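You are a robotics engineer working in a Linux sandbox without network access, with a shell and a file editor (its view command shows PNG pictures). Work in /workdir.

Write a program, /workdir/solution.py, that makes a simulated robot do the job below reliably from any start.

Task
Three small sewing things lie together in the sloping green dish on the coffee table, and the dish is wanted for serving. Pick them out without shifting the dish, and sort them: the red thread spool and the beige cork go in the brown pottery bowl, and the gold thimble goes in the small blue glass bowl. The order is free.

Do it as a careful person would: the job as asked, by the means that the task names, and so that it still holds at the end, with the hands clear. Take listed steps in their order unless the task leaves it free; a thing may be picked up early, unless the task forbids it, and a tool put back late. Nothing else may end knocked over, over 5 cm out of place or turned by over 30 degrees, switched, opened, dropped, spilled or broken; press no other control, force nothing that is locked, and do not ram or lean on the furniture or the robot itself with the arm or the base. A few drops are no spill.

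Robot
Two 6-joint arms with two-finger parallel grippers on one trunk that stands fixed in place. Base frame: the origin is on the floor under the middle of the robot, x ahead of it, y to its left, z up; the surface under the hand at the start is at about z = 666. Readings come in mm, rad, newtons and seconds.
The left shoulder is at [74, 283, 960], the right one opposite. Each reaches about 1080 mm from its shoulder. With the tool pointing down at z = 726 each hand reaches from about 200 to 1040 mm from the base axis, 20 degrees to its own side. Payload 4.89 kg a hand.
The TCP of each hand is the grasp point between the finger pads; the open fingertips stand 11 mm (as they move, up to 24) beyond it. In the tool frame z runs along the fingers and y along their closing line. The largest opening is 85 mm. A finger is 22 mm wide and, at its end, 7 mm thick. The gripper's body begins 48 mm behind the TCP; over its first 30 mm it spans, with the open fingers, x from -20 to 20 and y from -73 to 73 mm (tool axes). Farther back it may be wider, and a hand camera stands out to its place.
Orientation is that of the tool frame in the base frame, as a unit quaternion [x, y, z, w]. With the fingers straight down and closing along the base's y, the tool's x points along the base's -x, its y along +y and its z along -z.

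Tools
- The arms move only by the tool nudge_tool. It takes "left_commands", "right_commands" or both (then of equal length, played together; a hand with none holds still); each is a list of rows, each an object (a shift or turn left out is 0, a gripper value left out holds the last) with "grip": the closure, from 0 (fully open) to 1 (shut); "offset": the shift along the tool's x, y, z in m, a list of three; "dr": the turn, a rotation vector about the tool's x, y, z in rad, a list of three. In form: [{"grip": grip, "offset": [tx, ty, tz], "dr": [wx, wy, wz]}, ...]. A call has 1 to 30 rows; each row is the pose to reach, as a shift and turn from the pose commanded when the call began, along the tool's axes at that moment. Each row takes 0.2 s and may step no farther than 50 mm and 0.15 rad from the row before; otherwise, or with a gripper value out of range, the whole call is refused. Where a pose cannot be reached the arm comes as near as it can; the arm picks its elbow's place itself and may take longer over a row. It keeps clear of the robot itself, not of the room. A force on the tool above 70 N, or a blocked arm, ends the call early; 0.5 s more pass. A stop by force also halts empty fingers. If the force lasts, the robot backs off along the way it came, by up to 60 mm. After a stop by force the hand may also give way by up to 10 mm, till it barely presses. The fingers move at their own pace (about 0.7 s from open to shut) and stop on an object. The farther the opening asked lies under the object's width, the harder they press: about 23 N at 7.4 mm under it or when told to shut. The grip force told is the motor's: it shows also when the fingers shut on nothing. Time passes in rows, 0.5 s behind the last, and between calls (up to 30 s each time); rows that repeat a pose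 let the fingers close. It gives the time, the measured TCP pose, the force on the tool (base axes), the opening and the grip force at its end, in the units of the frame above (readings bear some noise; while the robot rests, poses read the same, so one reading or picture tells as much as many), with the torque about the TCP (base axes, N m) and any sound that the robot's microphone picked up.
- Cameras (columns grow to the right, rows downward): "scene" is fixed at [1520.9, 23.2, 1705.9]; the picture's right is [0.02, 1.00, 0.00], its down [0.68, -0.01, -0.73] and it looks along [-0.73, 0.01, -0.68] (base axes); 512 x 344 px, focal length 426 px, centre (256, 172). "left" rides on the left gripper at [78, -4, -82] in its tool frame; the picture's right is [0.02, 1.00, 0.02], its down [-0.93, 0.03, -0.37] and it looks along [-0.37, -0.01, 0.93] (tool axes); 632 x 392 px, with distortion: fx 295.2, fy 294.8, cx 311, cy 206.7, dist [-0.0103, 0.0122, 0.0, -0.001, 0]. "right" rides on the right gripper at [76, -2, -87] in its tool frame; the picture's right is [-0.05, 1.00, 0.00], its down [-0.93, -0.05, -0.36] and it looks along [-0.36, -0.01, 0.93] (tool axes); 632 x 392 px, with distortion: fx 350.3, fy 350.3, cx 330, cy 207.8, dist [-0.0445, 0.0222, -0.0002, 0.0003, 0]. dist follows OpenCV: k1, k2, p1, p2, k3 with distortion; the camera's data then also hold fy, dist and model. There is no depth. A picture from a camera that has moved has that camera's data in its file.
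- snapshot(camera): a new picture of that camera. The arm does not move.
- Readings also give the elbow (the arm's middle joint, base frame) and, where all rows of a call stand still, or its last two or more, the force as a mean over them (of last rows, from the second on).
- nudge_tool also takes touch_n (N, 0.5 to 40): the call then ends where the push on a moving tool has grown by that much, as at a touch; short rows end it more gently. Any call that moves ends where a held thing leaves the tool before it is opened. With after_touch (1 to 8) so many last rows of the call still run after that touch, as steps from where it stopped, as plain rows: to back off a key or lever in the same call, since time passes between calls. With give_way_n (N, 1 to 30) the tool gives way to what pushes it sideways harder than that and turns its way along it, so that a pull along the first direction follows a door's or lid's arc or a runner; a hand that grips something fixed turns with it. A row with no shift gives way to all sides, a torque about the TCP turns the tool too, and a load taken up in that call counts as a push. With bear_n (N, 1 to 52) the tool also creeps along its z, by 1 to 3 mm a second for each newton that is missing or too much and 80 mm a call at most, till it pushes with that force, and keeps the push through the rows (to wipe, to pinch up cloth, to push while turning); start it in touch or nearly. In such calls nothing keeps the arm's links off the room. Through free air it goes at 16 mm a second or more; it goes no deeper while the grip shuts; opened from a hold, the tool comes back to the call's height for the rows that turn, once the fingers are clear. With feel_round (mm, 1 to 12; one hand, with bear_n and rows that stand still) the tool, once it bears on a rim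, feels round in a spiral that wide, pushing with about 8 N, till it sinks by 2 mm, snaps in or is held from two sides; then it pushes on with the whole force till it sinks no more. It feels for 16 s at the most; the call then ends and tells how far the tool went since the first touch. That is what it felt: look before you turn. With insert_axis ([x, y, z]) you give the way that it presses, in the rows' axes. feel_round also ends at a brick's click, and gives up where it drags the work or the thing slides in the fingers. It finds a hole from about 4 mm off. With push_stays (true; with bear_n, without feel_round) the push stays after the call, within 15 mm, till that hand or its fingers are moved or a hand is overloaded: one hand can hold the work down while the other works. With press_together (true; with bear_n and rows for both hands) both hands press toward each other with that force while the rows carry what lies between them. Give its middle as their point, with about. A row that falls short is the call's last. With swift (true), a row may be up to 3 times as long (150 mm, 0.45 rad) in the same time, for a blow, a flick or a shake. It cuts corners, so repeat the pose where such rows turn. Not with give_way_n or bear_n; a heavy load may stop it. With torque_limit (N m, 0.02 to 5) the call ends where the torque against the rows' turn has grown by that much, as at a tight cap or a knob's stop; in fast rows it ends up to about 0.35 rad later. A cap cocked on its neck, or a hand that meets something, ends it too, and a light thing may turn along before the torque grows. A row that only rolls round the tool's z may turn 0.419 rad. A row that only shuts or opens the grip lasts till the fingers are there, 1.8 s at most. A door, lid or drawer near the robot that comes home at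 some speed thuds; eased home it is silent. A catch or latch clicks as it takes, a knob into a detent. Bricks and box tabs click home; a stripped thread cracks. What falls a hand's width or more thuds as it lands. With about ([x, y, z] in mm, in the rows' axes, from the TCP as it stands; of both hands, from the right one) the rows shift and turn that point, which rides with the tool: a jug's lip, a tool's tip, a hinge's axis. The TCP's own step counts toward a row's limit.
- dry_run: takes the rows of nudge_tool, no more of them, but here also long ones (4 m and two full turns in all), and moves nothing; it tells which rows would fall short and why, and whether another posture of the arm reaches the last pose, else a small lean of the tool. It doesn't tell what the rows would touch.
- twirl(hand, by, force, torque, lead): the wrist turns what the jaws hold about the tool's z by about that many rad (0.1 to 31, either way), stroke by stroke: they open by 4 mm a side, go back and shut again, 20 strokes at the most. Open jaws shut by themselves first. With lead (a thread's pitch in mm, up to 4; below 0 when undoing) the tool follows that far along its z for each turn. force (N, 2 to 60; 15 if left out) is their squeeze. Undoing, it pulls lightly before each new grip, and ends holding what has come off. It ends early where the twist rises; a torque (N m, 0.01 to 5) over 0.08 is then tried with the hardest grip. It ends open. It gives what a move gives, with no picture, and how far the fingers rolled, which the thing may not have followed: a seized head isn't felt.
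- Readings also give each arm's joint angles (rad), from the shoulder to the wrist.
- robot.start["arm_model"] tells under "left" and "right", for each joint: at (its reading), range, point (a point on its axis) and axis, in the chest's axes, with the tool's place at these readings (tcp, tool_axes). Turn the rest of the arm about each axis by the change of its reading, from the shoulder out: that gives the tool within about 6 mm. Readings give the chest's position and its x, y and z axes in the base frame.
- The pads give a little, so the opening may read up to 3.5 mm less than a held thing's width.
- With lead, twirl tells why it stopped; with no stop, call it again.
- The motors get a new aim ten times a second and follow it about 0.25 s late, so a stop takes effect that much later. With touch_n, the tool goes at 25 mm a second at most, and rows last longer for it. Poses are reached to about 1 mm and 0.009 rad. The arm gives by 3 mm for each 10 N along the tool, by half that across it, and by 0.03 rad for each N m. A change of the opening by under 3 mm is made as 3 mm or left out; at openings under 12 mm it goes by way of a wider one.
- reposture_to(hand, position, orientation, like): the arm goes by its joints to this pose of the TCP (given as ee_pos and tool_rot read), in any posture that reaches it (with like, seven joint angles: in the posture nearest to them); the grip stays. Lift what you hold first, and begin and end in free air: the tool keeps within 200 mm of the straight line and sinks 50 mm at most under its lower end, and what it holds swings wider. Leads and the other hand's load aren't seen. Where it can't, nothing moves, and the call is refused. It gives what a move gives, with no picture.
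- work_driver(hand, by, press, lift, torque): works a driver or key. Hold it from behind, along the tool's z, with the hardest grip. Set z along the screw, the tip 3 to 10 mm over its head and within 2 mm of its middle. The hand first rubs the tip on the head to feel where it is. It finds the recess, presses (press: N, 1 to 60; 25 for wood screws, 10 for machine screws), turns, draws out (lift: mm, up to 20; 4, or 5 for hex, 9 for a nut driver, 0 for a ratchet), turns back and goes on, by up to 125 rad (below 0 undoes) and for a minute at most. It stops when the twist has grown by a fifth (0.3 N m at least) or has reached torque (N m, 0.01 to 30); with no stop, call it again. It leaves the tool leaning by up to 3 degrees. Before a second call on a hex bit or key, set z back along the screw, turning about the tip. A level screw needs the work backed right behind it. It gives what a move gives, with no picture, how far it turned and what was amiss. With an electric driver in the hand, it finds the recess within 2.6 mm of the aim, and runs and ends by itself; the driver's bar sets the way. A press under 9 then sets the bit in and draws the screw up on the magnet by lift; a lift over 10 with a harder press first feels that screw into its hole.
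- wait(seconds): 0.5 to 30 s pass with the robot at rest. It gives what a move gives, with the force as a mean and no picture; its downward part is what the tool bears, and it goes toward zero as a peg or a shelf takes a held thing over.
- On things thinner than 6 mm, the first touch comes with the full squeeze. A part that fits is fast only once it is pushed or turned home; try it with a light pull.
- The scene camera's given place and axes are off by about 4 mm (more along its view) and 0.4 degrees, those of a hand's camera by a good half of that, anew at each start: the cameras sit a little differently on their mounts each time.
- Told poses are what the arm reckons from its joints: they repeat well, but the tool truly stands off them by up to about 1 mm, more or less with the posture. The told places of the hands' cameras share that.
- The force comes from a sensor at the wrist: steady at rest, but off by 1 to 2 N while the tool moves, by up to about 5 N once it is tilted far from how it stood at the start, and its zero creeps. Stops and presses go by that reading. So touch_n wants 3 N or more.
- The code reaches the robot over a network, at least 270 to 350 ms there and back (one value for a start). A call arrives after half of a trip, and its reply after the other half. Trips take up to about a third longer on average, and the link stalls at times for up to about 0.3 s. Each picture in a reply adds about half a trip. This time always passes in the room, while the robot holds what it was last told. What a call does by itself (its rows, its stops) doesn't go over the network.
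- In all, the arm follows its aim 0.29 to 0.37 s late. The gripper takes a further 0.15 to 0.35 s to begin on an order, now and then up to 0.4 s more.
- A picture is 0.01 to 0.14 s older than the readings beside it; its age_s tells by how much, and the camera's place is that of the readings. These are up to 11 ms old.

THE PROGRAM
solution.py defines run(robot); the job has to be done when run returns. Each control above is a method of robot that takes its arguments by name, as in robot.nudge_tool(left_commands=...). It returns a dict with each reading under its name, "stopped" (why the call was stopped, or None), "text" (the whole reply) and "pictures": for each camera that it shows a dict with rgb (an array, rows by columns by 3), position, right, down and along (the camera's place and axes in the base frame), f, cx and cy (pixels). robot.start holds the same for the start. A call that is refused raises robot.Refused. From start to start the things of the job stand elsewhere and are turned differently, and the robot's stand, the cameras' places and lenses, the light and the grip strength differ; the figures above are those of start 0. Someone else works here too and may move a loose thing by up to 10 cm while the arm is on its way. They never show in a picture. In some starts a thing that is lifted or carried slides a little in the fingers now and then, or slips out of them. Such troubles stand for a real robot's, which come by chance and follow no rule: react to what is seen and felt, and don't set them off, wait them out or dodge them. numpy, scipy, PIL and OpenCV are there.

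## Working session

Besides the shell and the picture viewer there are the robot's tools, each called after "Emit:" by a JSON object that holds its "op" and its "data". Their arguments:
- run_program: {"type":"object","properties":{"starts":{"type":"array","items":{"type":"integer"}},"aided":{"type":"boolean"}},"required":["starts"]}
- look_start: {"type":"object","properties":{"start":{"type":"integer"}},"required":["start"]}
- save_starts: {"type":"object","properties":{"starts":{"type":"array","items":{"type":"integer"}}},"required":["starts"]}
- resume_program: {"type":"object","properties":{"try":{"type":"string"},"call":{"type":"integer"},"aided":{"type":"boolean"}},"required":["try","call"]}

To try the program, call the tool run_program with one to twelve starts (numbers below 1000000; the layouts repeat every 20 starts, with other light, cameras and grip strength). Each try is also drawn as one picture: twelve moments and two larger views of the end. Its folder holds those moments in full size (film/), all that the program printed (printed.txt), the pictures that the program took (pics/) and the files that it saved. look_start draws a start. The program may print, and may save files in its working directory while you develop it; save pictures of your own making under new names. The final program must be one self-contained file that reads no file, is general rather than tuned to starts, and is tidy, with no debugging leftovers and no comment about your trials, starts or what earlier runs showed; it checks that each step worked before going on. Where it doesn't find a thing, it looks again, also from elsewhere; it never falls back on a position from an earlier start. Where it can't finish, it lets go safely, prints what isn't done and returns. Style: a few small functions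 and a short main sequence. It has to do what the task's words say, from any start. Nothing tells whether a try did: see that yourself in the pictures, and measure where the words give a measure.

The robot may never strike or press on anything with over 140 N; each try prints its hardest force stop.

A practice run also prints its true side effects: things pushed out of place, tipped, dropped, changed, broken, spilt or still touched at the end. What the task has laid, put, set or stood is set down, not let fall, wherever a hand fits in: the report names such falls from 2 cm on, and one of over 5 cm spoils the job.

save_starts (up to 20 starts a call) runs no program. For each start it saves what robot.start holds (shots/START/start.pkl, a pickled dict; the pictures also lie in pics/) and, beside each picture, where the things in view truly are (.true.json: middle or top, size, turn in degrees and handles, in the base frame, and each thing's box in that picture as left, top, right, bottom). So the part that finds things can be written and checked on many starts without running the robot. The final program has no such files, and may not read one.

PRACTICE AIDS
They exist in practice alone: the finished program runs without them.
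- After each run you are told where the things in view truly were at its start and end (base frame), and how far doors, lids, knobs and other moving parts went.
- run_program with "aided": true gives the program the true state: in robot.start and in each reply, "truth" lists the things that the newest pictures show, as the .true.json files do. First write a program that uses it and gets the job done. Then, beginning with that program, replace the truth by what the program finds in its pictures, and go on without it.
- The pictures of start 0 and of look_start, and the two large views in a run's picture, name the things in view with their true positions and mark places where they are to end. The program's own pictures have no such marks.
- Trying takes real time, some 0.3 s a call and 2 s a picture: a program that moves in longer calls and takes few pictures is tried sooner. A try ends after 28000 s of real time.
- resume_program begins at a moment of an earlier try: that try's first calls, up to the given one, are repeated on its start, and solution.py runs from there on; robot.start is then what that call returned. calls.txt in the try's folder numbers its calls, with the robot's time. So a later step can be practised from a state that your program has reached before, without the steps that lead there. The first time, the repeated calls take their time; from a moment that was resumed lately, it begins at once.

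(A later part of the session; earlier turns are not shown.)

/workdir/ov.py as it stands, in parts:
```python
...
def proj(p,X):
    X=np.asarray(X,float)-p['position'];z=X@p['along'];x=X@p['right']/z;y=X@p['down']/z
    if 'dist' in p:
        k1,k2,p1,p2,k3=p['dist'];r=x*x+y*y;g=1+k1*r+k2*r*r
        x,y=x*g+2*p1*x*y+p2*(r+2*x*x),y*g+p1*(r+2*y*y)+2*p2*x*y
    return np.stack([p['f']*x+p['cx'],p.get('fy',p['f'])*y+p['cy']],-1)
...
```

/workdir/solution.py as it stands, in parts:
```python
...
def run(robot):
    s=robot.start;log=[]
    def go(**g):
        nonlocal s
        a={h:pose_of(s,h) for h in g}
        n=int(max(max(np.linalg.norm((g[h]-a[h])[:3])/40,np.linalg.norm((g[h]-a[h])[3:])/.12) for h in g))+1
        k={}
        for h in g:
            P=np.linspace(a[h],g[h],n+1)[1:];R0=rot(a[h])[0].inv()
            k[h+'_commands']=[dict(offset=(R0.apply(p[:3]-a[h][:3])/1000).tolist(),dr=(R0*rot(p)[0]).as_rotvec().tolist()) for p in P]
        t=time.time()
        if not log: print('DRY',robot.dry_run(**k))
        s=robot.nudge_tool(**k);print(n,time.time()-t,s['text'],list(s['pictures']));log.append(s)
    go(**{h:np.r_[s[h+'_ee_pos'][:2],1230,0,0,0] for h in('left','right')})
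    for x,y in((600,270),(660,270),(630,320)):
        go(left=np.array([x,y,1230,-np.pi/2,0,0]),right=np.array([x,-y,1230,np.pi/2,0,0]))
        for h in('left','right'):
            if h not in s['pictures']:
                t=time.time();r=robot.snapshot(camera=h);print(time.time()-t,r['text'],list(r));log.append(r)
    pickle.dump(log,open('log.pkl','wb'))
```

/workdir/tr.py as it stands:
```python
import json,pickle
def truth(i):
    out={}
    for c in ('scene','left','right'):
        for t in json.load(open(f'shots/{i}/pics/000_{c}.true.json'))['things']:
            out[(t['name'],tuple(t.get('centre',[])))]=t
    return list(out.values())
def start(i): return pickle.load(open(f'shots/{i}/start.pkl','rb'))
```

View /tmp/a.png

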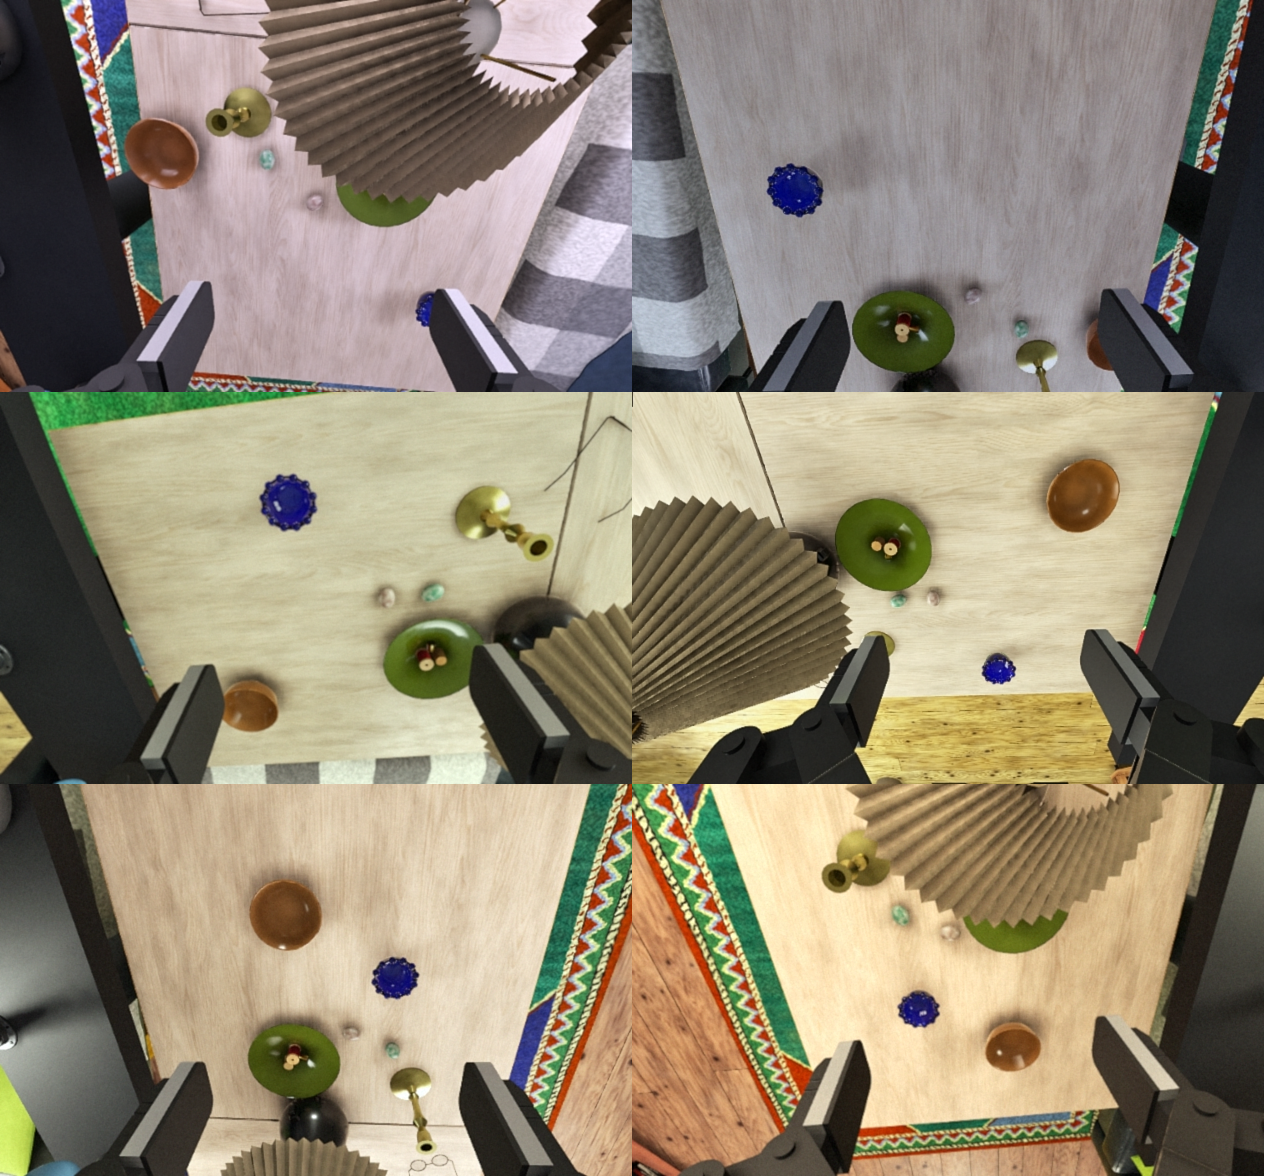

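```bash
cd /workdir; cat > st.py <<'E'
import numpy as np,cv2,pickle,time,sys
from tr import *
class View:
    def __init__(s,p):
        s.K=np.array([[p['f'],0,p['cx']],[0,p.get('fy',p['f']),p['cy']],[0,0,1]])
        s.K[:2,2]-=.5
        h,w=p['rgb'].shape[:2]
        m=cv2.initUndistortRectifyMap(s.K,np.array(p.get('dist',np.zeros(5))),None,s.K,(w,h),cv2.CV_32FC1)
        s.rgb=cv2.remap(p['rgb'].astype(np.float32),*m,cv2.INTER_LINEAR,borderMode=cv2.BORDER_REPLICATE)
        s.eye=np.array(p['position']);s.M=s.K@np.array([p['right'],p['down'],p['along']])
        v,u=np.mgrid[:h,:w];s.rays=np.dstack([u,v,1+0*u])@np.linalg.inv(s.M).T
    def plane(s,z): return s.M@np.c_[np.eye(3)[:,:2],np.array([0,0,z])-s.eye]
def sweep(ref,others,zs,win=7):
    box=lambda a:cv2.blur(a,(win,win))
    g=lambda v:cv2.GaussianBlur(np.log(v.rgb.mean(2)+10),(0,0),.7)
    a=g(ref);ma=box(a);va=box(a*a)-ma*ma;G=[g(o) for o in others]
    S=[]
    for z in zs:
        c=[]
        for o,b in zip(others,G):
            b=cv2.warpPerspective(b,ref.plane(z)@np.linalg.inv(o.plane(z)),a.shape[::-1]);mb=box(b)
            c.append((2*(box(a*b)-ma*mb))/(va+box(b*b)-mb*mb+(ma-mb)**2*.1+1e-5))
        S.append(np.min(c,0))
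    S=np.array(S);k=S.argmax(0);z=zs[k];best=S.max(0)
    d=np.where(best>.7,k,-1).astype(np.int16);cv2.filterSpeckles(d,-1,60,1)
    X=ref.eye+ref.rays*((z-ref.eye[2])/ref.rays[...,2])[...,None]
    return X,d>=0
if __name__=='__main__':
  rows=[]
  for i in (0,1,12):
    L=pickle.load(open(f'runs/002_start{i}/log.pkl','rb'));row=[]
    T={t['name']:t for t in truth(i)};top=np.zeros((392,392,3),np.uint8)
    for h in('left','right'):
        V=[View(r['pictures'][h]) for r in L if h in r['pictures']]
        zs=V[0].eye[2]-1/np.linspace(1/1500,1/200,100)
        t=time.time();X,ok=sweep(V[0],V[1:],zs)
        z0=T['porridge bowl']['foot_top_z'][0]
        print(i,h,time.time()-t,np.median(X[ok][:,2]),z0)
        im=cv2.applyColorMap(np.clip((X[...,2]-z0+100)/2.2,0,255).astype(np.uint8),cv2.COLORMAP_JET);im[~ok]=0;row.append(im)
        m=ok&(X[...,2]>z0+30);q=((X[m][:,:2]+[0,680])/3.5).astype(int).clip(0,391);top[q[:,0],q[:,1]]=im[m]
    rows.append(np.hstack(row+[top]))
  cv2.imwrite('/tmp/a.png',np.vstack(rows))
E
python3 st.py
```

```text
0 left 1.7407264709472656 680.9267515923567 666.0
0 right 1.262026309967041 627.7 666.0
1 left 1.6299643516540527 680.1267515923568 670.0
1 right 1.1304433345794678 757.8955223880597 670.0
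12 left 1.3519904613494873 644.0842696629213 642.0
12 right 1.2258822917938232 -9.49285714285702 642.0
```

View /tmp/a.png

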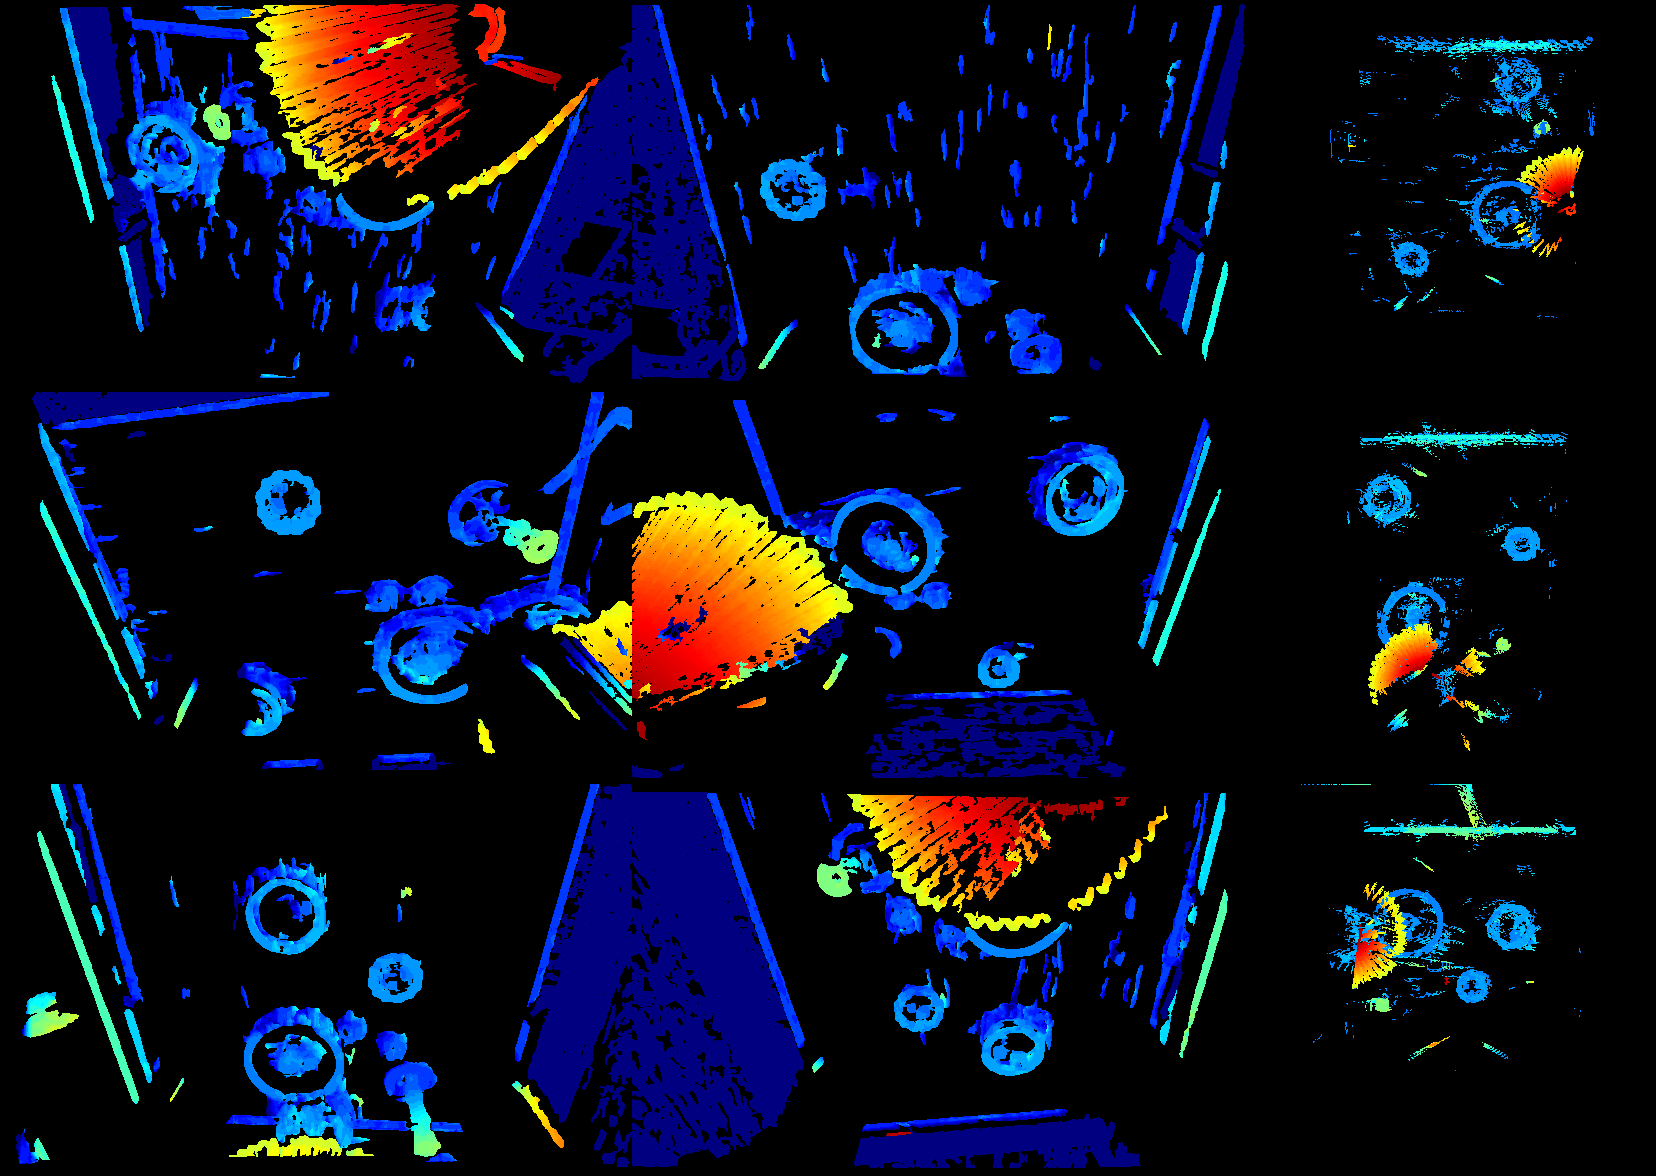

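```bash
cd /workdir; python3 - <<'E'
s=open('solution.py').read()
s=s.replace("        if not log: print('DRY',robot.dry_run(**k))\n","").replace(";print(n,time.time()-t,s['text'],list(s['pictures']))","").replace("print(time.time()-t,r['text'],list(r));","")
s=s.replace("1230","1290").replace("((600,270),(660,270),(630,320))","((620,290),(590,240),(650,240))")
s=s.replace("    pickle.dump","""    if s['time_s']<0: pass
    for g in (.3,.5,.7):
        r=robot.nudge_tool(left_commands=[dict(grip=g)]);log.append(r)
    log.insert(0,robot.start)
    pickle.dump""")
open('solution.py','w').write(s)
E
```

```text
(no output)
```

Emit:
{"op": "run_program", "data": {"starts": [2,3,4,10,13,17], "aided": true}}

```text
start 2: the program ran to its end; ended at 17 s after 13 calls; force stops 0; side effects: none; picture: runs/003_start2/film.png
truly, at the start (base frame, mm): thread spool middle [802.0, 178.0, 685.0], turned 173.0 degrees; porridge bowl middle [816.0, -249.0, 688.0], turned 163.0 degrees; cork middle [808.0, 212.0, 678.0], turned 174.0 degrees; thimble middle [787.0, 202.0, 671.0], turned 55.0 degrees; tea light bowl middle [486.0, 184.0, 684.0], turned 68.0 degrees; candlestick middle [453.0, 318.0, 747.0], turned 163.0 degrees; pebble middle [569.0, 219.0, 668.0], turned -129.0 degrees; reading glasses middle [479.0, 514.0, 673.0], turned -78.0 degrees; table lamp middle [783.0, 416.0, 880.0], turned 174.0 degrees; pebble middle [641.0, 144.0, 668.0], turned -126.0 degrees
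truly, at the end (base frame, mm): thread spool middle [802.0, 178.0, 685.0], turned 173.0 degrees; porridge bowl middle [816.0, -249.0, 688.0], turned 163.0 degrees; cork middle [808.0, 212.0, 678.0], turned 174.0 degrees; thimble middle [787.0, 202.0, 671.0], turned 55.0 degrees; tea light bowl middle [486.0, 184.0, 684.0], turned 68.0 degrees

start 3: the program ran to its end; ended at 19 s after 13 calls; force stops 0; side effects: none; picture: runs/003_start3/film.png
truly, at the start (base frame, mm): thread spool middle [754.0, -77.0, 637.0], turned 99.0 degrees; porridge bowl middle [601.0, 232.0, 635.0], turned -45.0 degrees; cork middle [778.0, -90.0, 627.0], turned 178.0 degrees; thimble middle [759.0, -63.0, 620.0], turned -157.0 degrees; tea light bowl middle [512.0, 4.0, 631.0], turned 18.0 degrees; candlestick middle [818.0, 220.0, 689.0], turned 112.0 degrees; pebble middle [754.0, 156.0, 618.0], turned 175.0 degrees; pebble middle [667.0, 42.0, 618.0], turned 75.0 degrees; glazed dish middle [761.0, -82.0, 628.0], turned 94.0 degrees; table lamp switch middle [874.0, -80.0, 670.0], turned to -0.0 degrees (shut 0.0, open 20.0); table lamp middle [954.0, -29.0, 811.0], turned 94.0 degrees
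truly, at the end (base frame, mm): thread spool middle [754.0, -77.0, 637.0], turned 99.0 degrees; porridge bowl middle [601.0, 232.0, 635.0], turned -45.0 degrees; cork middle [778.0, -90.0, 627.0], turned 178.0 degrees; thimble middle [759.0, -63.0, 620.0], turned -157.0 degrees; tea light bowl middle [512.0, 4.0, 631.0], turned 18.0 degrees
truly, parts that move: table lamp switch turns from 0 (shut) to 20 (open) degrees: -0 at the start, -0 to -0 on the way, -0 at the end

start 4: the program ran to its end; ended at 18 s after 13 calls; force stops 0; side effects: none; picture: runs/003_start4/film.png
truly, at the start (base frame, mm): thread spool middle [788.0, -247.0, 698.0], turned 85.0 degrees; porridge bowl middle [906.0, 203.0, 700.0], turned 67.0 degrees; cork middle [821.0, -256.0, 691.0], turned 153.0 degrees; thimble middle [812.0, -235.0, 691.0], turned 120.0 degrees; tea light bowl middle [390.0, -344.0, 696.0], turned 93.0 degrees; pebble middle [836.0, 18.0, 681.0], turned 144.0 degrees; pebble middle [767.0, -83.0, 681.0], turned 54.0 degrees; candlestick middle [929.0, 42.0, 763.0], turned 49.0 degrees
truly, at the end (base frame, mm): thread spool middle [788.0, -247.0, 698.0], turned 85.0 degrees; porridge bowl middle [906.0, 203.0, 700.0], turned 67.0 degrees; cork middle [821.0, -256.0, 691.0], turned 153.0 degrees; thimble middle [812.0, -235.0, 691.0], turned 120.0 degrees; tea light bowl middle [390.0, -344.0, 696.0], turned 93.0 degrees

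start 10: the program ran to its end; ended at 18 s after 13 calls; force stops 0; side effects: none; picture: runs/003_start10/film.png
truly, at the start (base frame, mm): thread spool middle [783.0, -129.0, 632.0], turned 88.0 degrees; porridge bowl middle [648.0, 302.0, 630.0], turned -4.0 degrees; cork middle [807.0, -143.0, 622.0], turned 48.0 degrees; thimble middle [795.0, -122.0, 616.0], turned -165.0 degrees; tea light bowl middle [548.0, -317.0, 627.0], turned -144.0 degrees; candlestick middle [867.0, 138.0, 687.0], turned 57.0 degrees; pebble middle [777.0, 81.0, 613.0], turned -148.0 degrees; glazed dish middle [790.0, -134.0, 623.0], turned 88.0 degrees; pebble middle [725.0, -7.0, 613.0], turned 115.0 degrees; table lamp switch middle [902.0, -144.0, 665.0], turned to -0.0 degrees (shut 0.0, open 20.0)
truly, at the end (base frame, mm): thread spool middle [783.0, -129.0, 632.0], turned 88.0 degrees; porridge bowl middle [648.0, 302.0, 630.0], turned -4.0 degrees; cork middle [807.0, -143.0, 622.0], turned 48.0 degrees; thimble middle [795.0, -122.0, 616.0], turned -165.0 degrees; tea light bowl middle [548.0, -317.0, 627.0], turned -144.0 degrees
truly, parts that move: table lamp switch turns from 0 (shut) to 20 (open) degrees: -0 at the start, -0 to -0 on the way, -0 at the end

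start 13: the program ran to its end; ended at 18 s after 13 calls; force stops 0; side effects: none; picture: runs/003_start13/film.png
truly, at the start (base frame, mm): thread spool middle [700.0, -148.0, 607.0], turned 11.0 degrees; porridge bowl middle [713.0, 157.0, 612.0], turned -26.0 degrees; cork middle [725.0, -179.0, 603.0], turned -94.0 degrees; thimble middle [721.0, -154.0, 597.0], turned 151.0 degrees; tea light bowl middle [426.0, 42.0, 608.0], turned 113.0 degrees; glazed dish middle [709.0, -169.0, 604.0], turned 86.0 degrees; pebble middle [658.0, 11.0, 594.0], turned 141.0 degrees; candlestick middle [832.0, 91.0, 664.0], turned 114.0 degrees; table lamp switch middle [818.0, -183.0, 645.0], turned to -0.0 degrees (shut 0.0, open 20.0); pebble middle [769.0, 35.0, 594.0], turned 124.0 degrees
truly, at the end (base frame, mm): thread spool middle [700.0, -148.0, 607.0], turned 11.0 degrees; porridge bowl middle [713.0, 157.0, 612.0], turned -26.0 degrees; cork middle [725.0, -179.0, 603.0], turned -94.0 degrees; thimble middle [721.0, -154.0, 597.0], turned 151.0 degrees; tea light bowl middle [426.0, 42.0, 608.0], turned 113.0 degrees
truly, parts that move: table lamp switch turns from 0 (shut) to 20 (open) degrees: -0 at the start, -0 to -0 on the way, -0 at the end

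start 17: the program ran to its end; ended at 17 s after 13 calls; force stops 0; side effects: none; picture: runs/003_start17/film.png
truly, at the start (base frame, mm): thread spool middle [489.0, -148.0, 690.0], turned 0.0 degrees; porridge bowl middle [752.0, 197.0, 692.0], turned 104.0 degrees; cork middle [482.0, -183.0, 683.0], turned 5.0 degrees; thimble middle [505.0, -169.0, 677.0], turned 93.0 degrees; tea light bowl middle [968.0, -46.0, 688.0], turned 175.0 degrees; table lamp switch middle [484.0, -290.0, 731.0], turned to -0.0 degrees (shut 0.0, open 20.0); table lamp middle [534.0, -382.0, 886.0], turned 0.0 degrees; glazed dish middle [490.0, -166.0, 684.0], turned 0.0 degrees; pebble middle [647.0, -70.0, 673.0], turned 24.0 degrees; pebble middle [676.0, -124.0, 673.0], turned 61.0 degrees
truly, at the end (base frame, mm): thread spool middle [489.0, -148.0, 690.0], turned 0.0 degrees; porridge bowl middle [752.0, 197.0, 692.0], turned 104.0 degrees; cork middle [482.0, -183.0, 683.0], turned 5.0 degrees; thimble middle [505.0, -169.0, 677.0], turned 93.0 degrees; tea light bowl middle [968.0, -46.0, 688.0], turned 175.0 degrees
truly, parts that move: table lamp switch turns from 0 (shut) to 20 (open) degrees: -0 at the start, -0 to -0 on the way, -0 at the end
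```

```bash
cd /workdir; cat > t1.py <<'E'
from st import *
from ov import proj
from scipy.spatial.transform import Rotation as Rot
rows=[]
for i in (2,3,4,10,13,17):
    L=pickle.load(open(f'runs/003_start{i}/log.pkl','rb'));row=[]
    print([r['left_opening'] for r in L[-3:]])
    T={t['name']:t for t in truth(i)}
    for r in L: T.update({t['name']:t for t in r['truth']})
    for h in('left','right'):
        V=[View(r['pictures'][h]) for r in L if h in r['pictures']]
        W=[]
        for v in V:
            px=v.rgb.reshape(-1,3);l=px.min(1);lo,hi=np.percentile(l,[70,90]);W.append(np.median(px[(l>=lo)&(l<=hi)],0).round())
        print(i,h,W[0],W[1],end=' ')
        im=V[1].rgb/W[1]*200;row.append(im.clip(0,255).astype(np.uint8))
        lg=np.log(cv2.blur(im,(5,5))+8)
        for n,off in(('glazed dish',65),('porridge bowl',20),('tea light bowl',10)):
            if n in T:
                a=np.linspace(0,6.3,20);q=proj([r for r in L if h in r['pictures']][1]['pictures'][h],np.array(T[n]['centre'])+off*np.c_[np.cos(a),np.sin(a),0*a]).astype(int)
                if q.min()>=0 and q[:,0].max()<632 and q[:,1].max()<392:
                    c=np.median(lg[q[:,1],q[:,0]],0);print(n[:3],np.round([c[0]-c[1],c[1]-c[2]],2),end=' ')
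        print()
    rows.append(np.hstack(row))
cv2.imwrite('/tmp/a.png',cv2.resize(np.hstack([np.vstack(rows[:3]),np.vstack(rows[3:])]),None,fx=.7,fy=.7,interpolation=cv2.INTER_AREA)[...,::-1])
E
python3 t1.py
```

```text
[59.2, 42.5, 25.3]
2 left [210. 195. 167.] [194. 179. 152.] por [0.45 0.49] tea [-0.03 -1.01] 
2 right [223. 197. 169.] [205. 182. 155.] por [0.44 0.56] tea [ 0.02 -1.09] 
[59.2, 42.4, 25.2]
3 left [194. 179. 157.] [189. 173. 152.] gla [-0.19  0.89] por [0.4  0.25] tea [-0.19 -0.91] 
3 right [198. 178. 167.] [188. 167. 151.] gla [-0.21  1.  ] por [0.38 0.24] tea [-0.18 -1.  ] 
[59.2, 42.5, 25.2]
4 left [205. 181. 155.] [215. 191. 163.] por [0.39 0.47] tea [ 0.   -1.08] 
4 right [200. 178. 158.] [187. 161. 138.] por [0.39 0.43] tea [-0.16 -1.08] 
[59.3, 42.5, 25.4]
10 left [220. 201. 182.] [224. 205. 186.] gla [-0.21  0.99] por [0.39 0.5 ] tea [-0.03 -1.23] 
10 right [252. 228. 212.] [240. 213. 194.] gla [-0.17  0.9 ] por [0.35 0.35] tea [-0.13 -0.91] 
[59.2, 42.5, 25.2]
13 left [199. 193. 175.] [203. 195. 177.] gla [-0.18  0.84] por [0.4  0.35] tea [-0.16 -0.94] 
13 right [203. 172. 148.] [188. 158. 133.] gla [-0.19  1.14] por [0.45 0.46] tea [-0.13 -1.24] 
[59.2, 42.2, 25.3]
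17 left [201. 185. 166.] [204. 187. 167.] gla [-0.14  0.96] por [0.42 0.43] tea [-0.03 -1.19] 
17 right [220. 181. 148.] [228. 191. 164.] gla [0.1  0.14] por [0.47 0.56] tea [-0.05 -1.29] 
```

View /tmp/a.png

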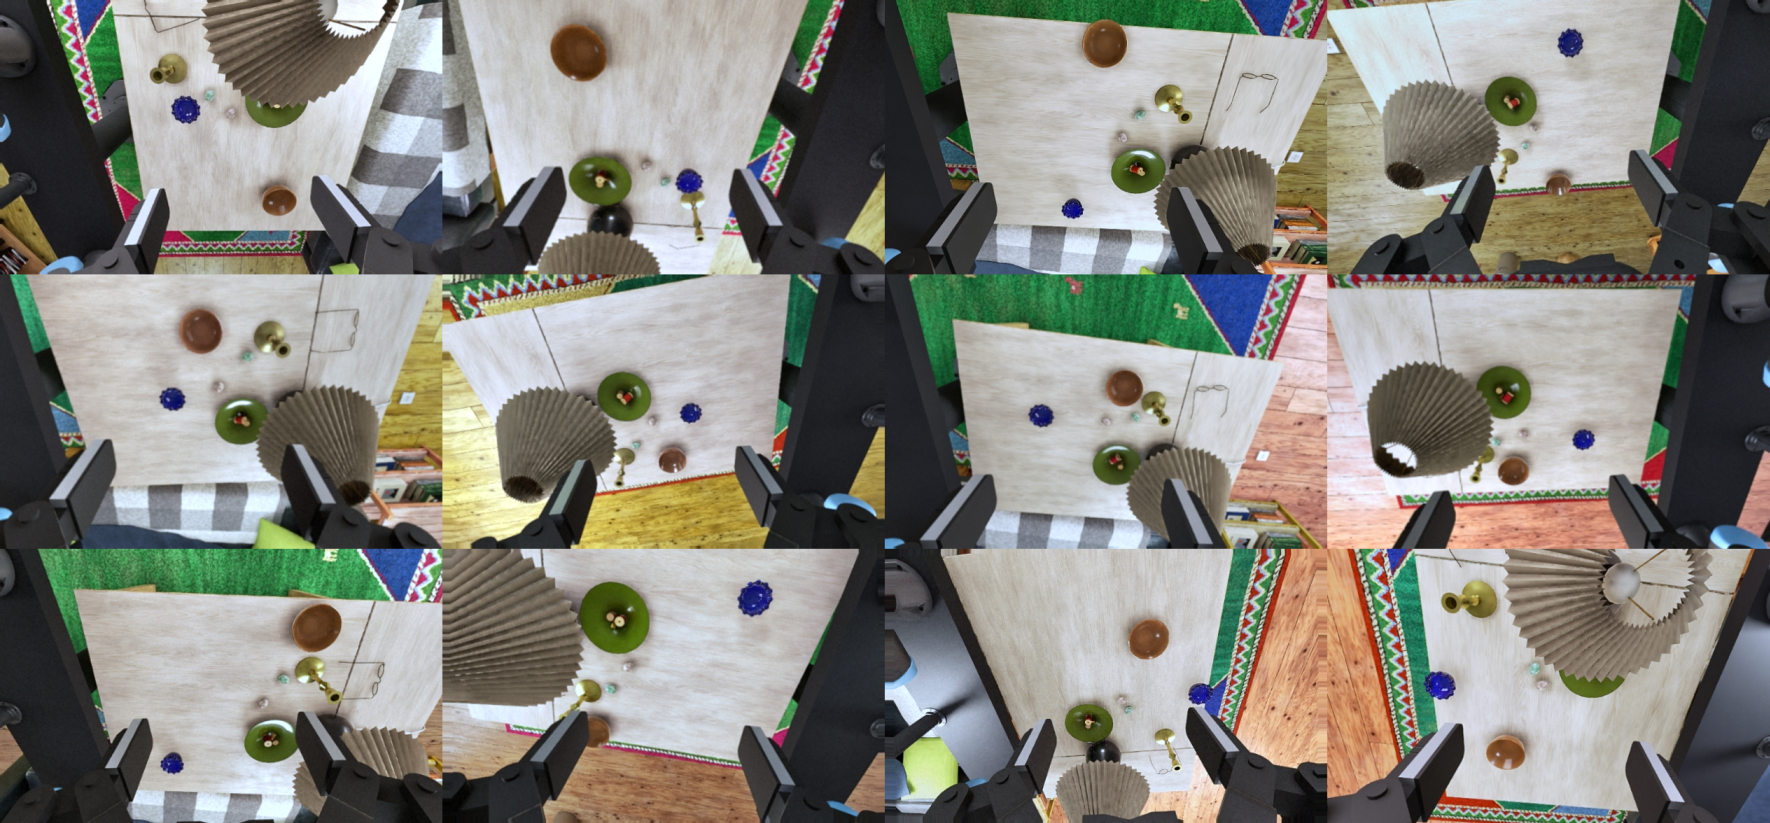

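```bash
cd /workdir; mkdir -p parts; cat > parts/a_head.py <<'E'
"""Sort the spool, the cork and the thimble out of the green dish into their bowls.

Lengths are in mm, angles in rad, places in the base frame. A pose of a hand is
(x, y, z, yaw, lean x, lean y): the lean is the way that the wrist is tipped from over the TCP.
"""
from dataclasses import dataclass, replace

import cv2
import numpy as np
from scipy import ndimage, optimize
from scipy.spatial import cKDTree
from scipy.spatial.transform import Rotation

SIDE = {"left": 1, "right": -1}
UP = np.array([0.0, 0.0, 1.0])
DOWN = Rotation.from_quat([0, 1, 0, 0])
OPEN = 85.0
SURVEY = [(620, 290, 1290), (590, 240, 1290), (650, 240, 1290)]

# A vessel's usual rim radius, and its inside as (radius, height) in parts of that radius.
VESSELS = {
    "green dish": (104, [(0, 0.078), (0.3, 0.078), (0.6, 0.2), (1, 0.43)]),
    "brown bowl": (68, [(0, 0.1), (0.35, 0.12), (0.65, 0.3), (0.85, 0.6), (0.94, 0.92), (1, 0.92)]),
    "blue bowl": (41, [(0, 0.25), (0.35, 0.28), (0.6, 0.6), (0.75, 1.3), (1.05, 1.3)]),
}
# The lamp as (radius, height), in parts of the height of its shade's lower edge.
LAMP_FOOT = [(0.3, 0), (0.5, 0.3), (0.4, 0.55), (0.15, 1)]
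LAMP_SHADE = [(0.84, 1), (0.21, 1.97)]


class Trouble(Exception):
    """A step did not work."""


# ---------------------------------------------------------------- geometry

def unit(v):
    return v / (np.linalg.norm(v, axis=-1, keepdims=True) + 1e-12)


def grid(*axes):
    return np.stack(np.meshgrid(*axes, indexing="ij"), -1).reshape(-1, len(axes)).astype(float)


def ring(radius, count):
    angle = np.linspace(0, 2 * np.pi, count, endpoint=False)
    return radius * np.c_[np.cos(angle), np.sin(angle), 0 * angle]


def lathe(profile, step):
    """Points, about a step apart, on the surface that a (radius, height) profile sweeps round z."""
    profile = np.asarray(profile, float)
    line = np.vstack([np.linspace(a, b, int(np.linalg.norm(b - a) / step) + 2) for a, b in zip(profile, profile[1:])])
    return np.vstack([ring(r, int(2 * np.pi * r / step) + 1) + h * UP for r, h in line])


def turn_of(poses):
    poses = np.asarray(poses)
    lean = Rotation.from_rotvec(poses[..., [5, 4, 3]] * [-1, 1, 0])
    return lean * Rotation.from_rotvec(poses[..., 3:4] * UP) * DOWN


def pose_of(reading, hand):
    turn = Rotation.from_quat(reading[hand + "_tool_rot"])
    back = turn.apply(-UP)
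    lean = back[:2] / np.sinc(np.arccos(min(back[2], 1)) / np.pi)
    yaw = (Rotation.from_rotvec([lean[1], -lean[0], 0]) * turn * DOWN.inv()).as_rotvec()[2]
    joints = reading[hand + "_joint angles"]
    laps = np.round((SIDE[hand] * (joints[6] - joints[0]) - yaw) / (2 * np.pi))
    return np.r_[reading[hand + "_ee_pos"], yaw + 2 * np.pi * laps, lean]


def tip_reach(opening):
    """How far the fingertips stand beyond the TCP: they swing forward as they shut."""
    return 11 + 0.92 * (np.sqrt(57 ** 2 - (opening / 2 - 4.7) ** 2) - 42.7)


def finger_boxes(opening):
    """The corners of the hand's convex parts in the tool frame: pads, knuckles and palm."""
    half, tip = opening / 2, tip_reach(opening)
    pad = np.vstack([grid([-11, 11], [half, half + 8], [tip]), grid([-11, 11], [half, half + 14], [tip - 38])])
    knuckle = np.vstack([grid([-19, 19], [half, half + 30], [tip - 38]), grid([-20, 20], [5, 73], [-75])])
    return [pad, pad * [1, -1, 1], knuckle, knuckle * [1, -1, 1], grid([-30, 30], [-40, 40], [-80, -58])]


E
cat > parts/b_view.py <<'E'
# ---------------------------------------------------------------- pictures

def between(value, low, high, soft):
    """1 well inside low..high, 0 well outside, and a half on the bounds."""
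    return np.clip(0.5 + np.minimum(value - low, high - value) / (2 * soft), 0, 1)


class View:
    """A hand camera's picture, freed of distortion and balanced so that the table is white."""

    def __init__(self, picture, pose, opening):
        height, width = picture["rgb"].shape[:2]
        lens = np.array([[picture["f"], 0, picture["cx"] - 0.5],
                         [0, picture.get("fy", picture["f"]), picture["cy"] - 0.5], [0, 0, 1]])
        bend = np.array(picture.get("dist", np.zeros(5)), float)
        maps = cv2.initUndistortRectifyMap(lens, bend, None, lens, (width, height), cv2.CV_32FC1)
        rgb = cv2.remap(picture["rgb"].astype(np.float32), *maps, cv2.INTER_LINEAR, borderMode=cv2.BORDER_REPLICATE)
        self.eye = np.array(picture["position"], float)
        self.matrix = lens @ np.array([picture["right"], picture["down"], picture["along"]])
        self.free = cv2.remap(np.ones((height, width), np.float32), *maps, cv2.INTER_NEAREST)
        for box in finger_boxes(opening):
            self.hide(pose[:3] + turn_of(pose).apply(box))
        pale = rgb.min(2) * self.free
        low, high = np.percentile(pale[self.free > 0], [80, 95])
        self.rgb = rgb / np.median(rgb[(pale >= low) & (pale <= high)], axis=0)
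        red, green, blue = np.log(cv2.GaussianBlur(self.rgb, (0, 0), 0.8) + 0.04).transpose(2, 0, 1)
        self.redness, self.yellowness, self.light = red - green, green - blue, np.exp(red)

    def project(self, points):
        p = (points - self.eye) @ self.matrix.T
        return p[..., :2] / np.maximum(p[..., 2:], 1)

    def rays(self, columns, rows):
        return np.stack([columns, rows, np.ones_like(rows)], -1) @ np.linalg.inv(self.matrix).T

    def level(self, z):
        """The homography from (x, y) at height z to the picture."""
        return self.matrix @ np.c_[np.eye(3)[:, :2], z * UP - self.eye]

    def hide(self, corners):
        outline = cv2.convexHull(self.project(corners).astype(np.int32))
        cv2.fillConvexPoly(self.free, outline, 0)
        cv2.polylines(self.free, [outline], True, 0, 22)

    def looks_like(self, vessel):
        """Per pixel, from 1 (the vessel's colour) to -1 (another colour); 0 where hidden."""
        r, y = self.redness, self.yellowness
        if vessel == "green dish":
            match = between(r, -0.55, -0.03, 0.05) * between(y, 0.4, 9, 0.1)
        elif vessel == "brown bowl":
            match = between(r, 0.2, 1.0, 0.05) * between(y, 0.05, 1.3, 0.05)
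        else:
            match = between(y, -9, -0.3, 0.1)
        return (2 * match - 1) * self.free


# ---------------------------------------------------------------- the table and what stands on it

@dataclass
class Vessel:
    name: str
    foot: np.ndarray
    radius: float
    score: float

    def profile(self):
        return self.radius * np.array(VESSELS[self.name][1])

    def floor_at(self, points):
        return self.foot[2] + np.interp(np.linalg.norm((points - self.foot)[..., :2], axis=-1), *self.profile().T, right=0)

    def covers(self, point):
        return np.linalg.norm((point - self.foot)[:2]) < self.radius


def find_vessel(name, views, middle, span, tables, radii, cell):
    """The place, table height and radius at which a disc of the vessel's colour stands out best."""
    size = int(2 * span / cell)
    corner = np.asarray(middle[:2]) - span
    to_world = np.array([[cell, 0, corner[0]], [0, cell, corner[1]], [0, 0, 1]])
    masks = [cv2.GaussianBlur(view.looks_like(name), (0, 0), 1) for view in views]
    rim = VESSELS[name][1][-1][1] * np.mean(radii)
    found = []
    for table in tables:
        plan = np.mean([cv2.warpPerspective(mask, view.level(table + rim) @ to_world, (size, size),
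                                            flags=cv2.INTER_LINEAR | cv2.WARP_INVERSE_MAP)
                        for view, mask in zip(views, masks)], axis=0)
        for radius in radii:
            half = int(1.3 * radius / cell) + 1
            out = np.hypot(*np.mgrid[-half:half + 1, -half:half + 1]) * cell / radius - 1
            inner = between(out, -9, 0, cell / radius / 2) * np.clip(1 + out / 0.7, 0, 1)
            outer = between(out, 0, 9, cell / radius / 2) * np.clip(1 - out / 0.3, 0, 1)
            match = cv2.filter2D(plan, -1, inner / inner.sum() - outer / outer.sum(), borderType=cv2.BORDER_CONSTANT)
            _, score, _, spot = cv2.minMaxLoc(match)
            found.append(Vessel(name, np.r_[corner + cell * np.array(spot), table], radius, score / 2))
    return max(found, key=lambda vessel: vessel.score)


def stereo_cloud(views):
    """The points on which three pictures from neighbouring places agree."""
    def mean(image):
        return cv2.blur(image, (7, 7))

    main = views[-1]
    greys = [cv2.GaussianBlur(np.log(view.rgb.mean(2) + 0.05), (0, 0), 0.7) for view in views]
    a, mean_a = greys[-1], mean(greys[-1])
    heights = main.eye[2] - 1 / np.linspace(1 / 1500, 1 / 230, 110)
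    scores = np.ones((len(heights),) + a.shape, np.float32)
    for score, z in zip(scores, heights):
        for view, grey in zip(views[:-1], greys):
            warp = main.level(z) @ np.linalg.inv(view.level(z))
            b, free = (cv2.warpPerspective(image, warp, a.shape[::-1]) for image in (grey, view.free))
            mean_b = mean(b)
            spread = mean(a * a + b * b) - mean_a ** 2 - mean_b ** 2 + 0.1 * (mean_a - mean_b) ** 2 + 3e-4
            np.minimum(score, free * 2 * (mean(a * b) - mean_a * mean_b) / spread, out=score)
    best = np.where(scores.max(0) * main.free > 0.7, scores.argmax(0), -1).astype(np.int16)
    cv2.filterSpeckles(best, -1, 50, 1)
    rows, columns = np.nonzero(best >= 0)
    rays = main.rays(columns, rows)
    return main.eye + rays * ((heights[best[rows, columns]] - main.eye[2]) / rays[:, 2])[:, None]


def shade_gap(points, x, y, size):
    """How far points, with z counted from the table, lie from a lamp shade."""
    a, b = size * np.array(LAMP_SHADE)
    p = np.c_[np.hypot(points[:, 0] - x, points[:, 1] - y), points[:, 2]] - a
    return np.linalg.norm(p - np.clip(p @ (b - a) / np.sum((b - a) ** 2), 0, 1)[:, None] * (b - a), axis=1)


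def find_lamp(cloud, table, size):
    """The axis and size of the shade that fits the high points."""
    high = cloud[(cloud[:, 2] > table + 0.9 * size) & (cloud[:, 0] > 220)] - table * UP
    high = np.unique(np.round(high / 8), axis=0) * 8
    guess = min(grid(np.arange(300, 1250, 25), np.arange(-650, 651, 25)),
                key=lambda p: np.minimum(shade_gap(high[::5], *p, size), 30).sum())
    fit = optimize.least_squares(lambda p: shade_gap(high, *p, size), guess, loss="cauchy", f_scale=6)
    return np.r_[fit.x, size], np.sum(fit.fun < 10)


E
cat > dev.py <<'E'
import pickle,glob,sys,time
from tr import *
def load(parts):
    g={};exec(compile(''.join(open(f).read() for f in sorted(glob.glob('parts/['+parts+']_*.py'))),'parts','exec'),sys.modules['__main__'].__dict__)
def alltruth(i,L=()):
    T={t['name']:t for t in truth(i%20)}
    for r in L: T.update({t['name']:t for t in r.get('truth',[])})
    return T
E
cat > t2.py <<'E'
from dev import *
load('ab')
np.set_printoptions(precision=1,suppress=True)
tops=[];ims=[]
for f in sorted(glob.glob('runs/00[23]_*/log.pkl')):
    i=int(f.split('start')[1].split('/')[0]);L=pickle.load(open(f,'rb'));T=alltruth(i,L)
    V={'left':[],'right':[]}
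    for r in L:
        if 'time_s' in r: s=r
        else:
            for h,p in r['pictures'].items(): V[h].append(View(p,pose_of(s,h),85))
    A=V['left']+V['right'];z0=T['porridge bowl']['foot_top_z'][0]
    t=time.time()
    d=find_vessel('green dish',A,(650,0),560,np.arange(520,760,12),104*np.array([.92,1,1.08]),5)
    d=find_vessel('green dish',A,d.foot,170,d.foot[2]+np.arange(-14,15,2),d.radius+np.arange(-6,7,1.5),2)
    print(i,'dish %.2f'%d.score,d.radius,d.foot[2]-z0,(d.foot-T['glazed dish']['centre'])[:2] if 'glazed dish' in T else '',T.get('glazed dish',{}).get('size'),end=' ')
    for n,m in(('brown bowl','porridge bowl'),('blue bowl','tea light bowl')):
        b=find_vessel(n,A,(650,0),560,[d.foot[2]],VESSELS[n][0]*np.arange(.86,1.15,.02),2)
        print(n,'%.2f %.1f'%(b.score,b.radius),T[m]['size'][0]/2,(b.foot-T[m]['centre'])[:2],end=' ')
    C=np.vstack([stereo_cloud(v) for v in V.values()])
    l,n=find_lamp(C,d.foot[2],d.radius*2.11)
    print('lamp',l,n,(l-T['table lamp']['centre'])[:2] if 'table lamp' in T else '','%.1f'%(time.time()-t))
    top=np.zeros((400,400,3),np.uint8);X=C[C[:,2]>z0+85];X=X[np.argsort(X[:,2])];q=((X[:,:2]+[0,700])/3.5).astype(int).clip(0,399)
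    top[q[:,0],q[:,1]]=cv2.applyColorMap(np.clip((X[:,2]-z0)/1.8,0,255).astype(np.uint8),cv2.COLORMAP_JET)[:,0]
    cv2.circle(top,(int((l[1]+700)/3.5),int(l[0]/3.5)),int(l[2]*.84/3.5),(255,255,255))
    if 'candlestick' in T: c=T['candlestick']['centre'];cv2.circle(top,(int((c[1]+700)/3.5),int(c[0]/3.5)),14,(255,0,255))
    tops.append(top);v=A[0];ims.append(cv2.resize((v.rgb*200+(1-v.free[...,None])*[80,0,0]).clip(0,255).astype(np.uint8)[...,::-1],(400,248)))
cv2.imwrite('/tmp/a.png',np.vstack([np.hstack(tops[:4]),np.hstack(tops[5:9]),np.hstack(ims[3:7])]))
E
python3 t2.py
```

```text
0 dish 0.53 110.82000000000001 0.0 [ 2. -2.] [223.0, 212.0, 49.0] brown bowl 0.46 73.4 72.0 [ 4. -2.] blue bowl 0.43 46.7 46.5 [6. 0.] lamp [726.2 391.2 233.8] 1176 [ 7.2 -2.8] 6.5
1 dish 0.74 109.32000000000001 2.0 [-2. -3.] [223.0, 212.0, 49.0] brown bowl 0.60 72.1 71.5 [1. 0.] blue bowl 0.66 46.7 46.0 [ 3. -2.] lamp [1024.5 -108.9  230.7] 1622  6.2
12 dish 0.56 109.32000000000001 -2.0 [ 4. -2.] [219.0, 208.0, 48.0] brown bowl 0.74 68.0 67.5 [ 2. -2.] blue bowl 0.71 45.1 43.5 [ 2. -4.] lamp [ 516.7 -389.1  230.7] 1199 [-3.3 -5.1] 6.2
10 dish 0.78 99.5 -9.0 [ 5. -1.] [200.0, 190.0, 44.0] brown bowl 0.65 62.6 63.5 [ 2. -2.] blue bowl 0.65 43.5 40.5 [ 4. -3.] lamp [ 987.5 -102.7  209.9] 1933  6.7
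13 dish 0.73 95.68 0.0 [-2. -1.] [196.0, 186.0, 43.0] brown bowl 0.78 63.9 64.5 [-3. -3.] blue bowl 0.73 41.8 41.5 [ 0. -2.] lamp [ 900.1 -148.9  201.9] 2228  6.2
17 dish 0.59 109.32000000000001 4.0 [2. 5.] [222.0, 211.0, 48.0] brown bowl 0.76 70.7 70.5 [-2. -1.] blue bowl 0.61 46.7 45.5 [-2.  2.] lamp [ 531.5 -382.8  230.7] 1672 [-2.5 -0.8] 6.1
2 dish 0.56 109.32000000000001 2.0  None brown bowl 0.74 73.4 72.5 [-2.  5.] blue bowl 0.65 46.7 46.5 [2. 2.] lamp [788.8 415.4 230.7] 1423 [ 5.8 -0.6] 6.2
3 dish 0.79 99.5 -10.0 [2. 4.] [202.0, 192.0, 44.0] brown bowl 0.77 63.9 64.0 [1. 2.] blue bowl 0.69 41.8 41.0 [2. 4.] lamp [957.4 -27.7 209.9] 2350 [3.4 1.3] 6.4
4 dish 0.72 110.82000000000001 -7.0  None brown bowl 0.52 72.1 71.5 [ 2. -3.] blue bowl 0.61 46.7 46.0 [-2. -4.] lamp [1025.7 -225.8  233.8] 1524  6.0
```

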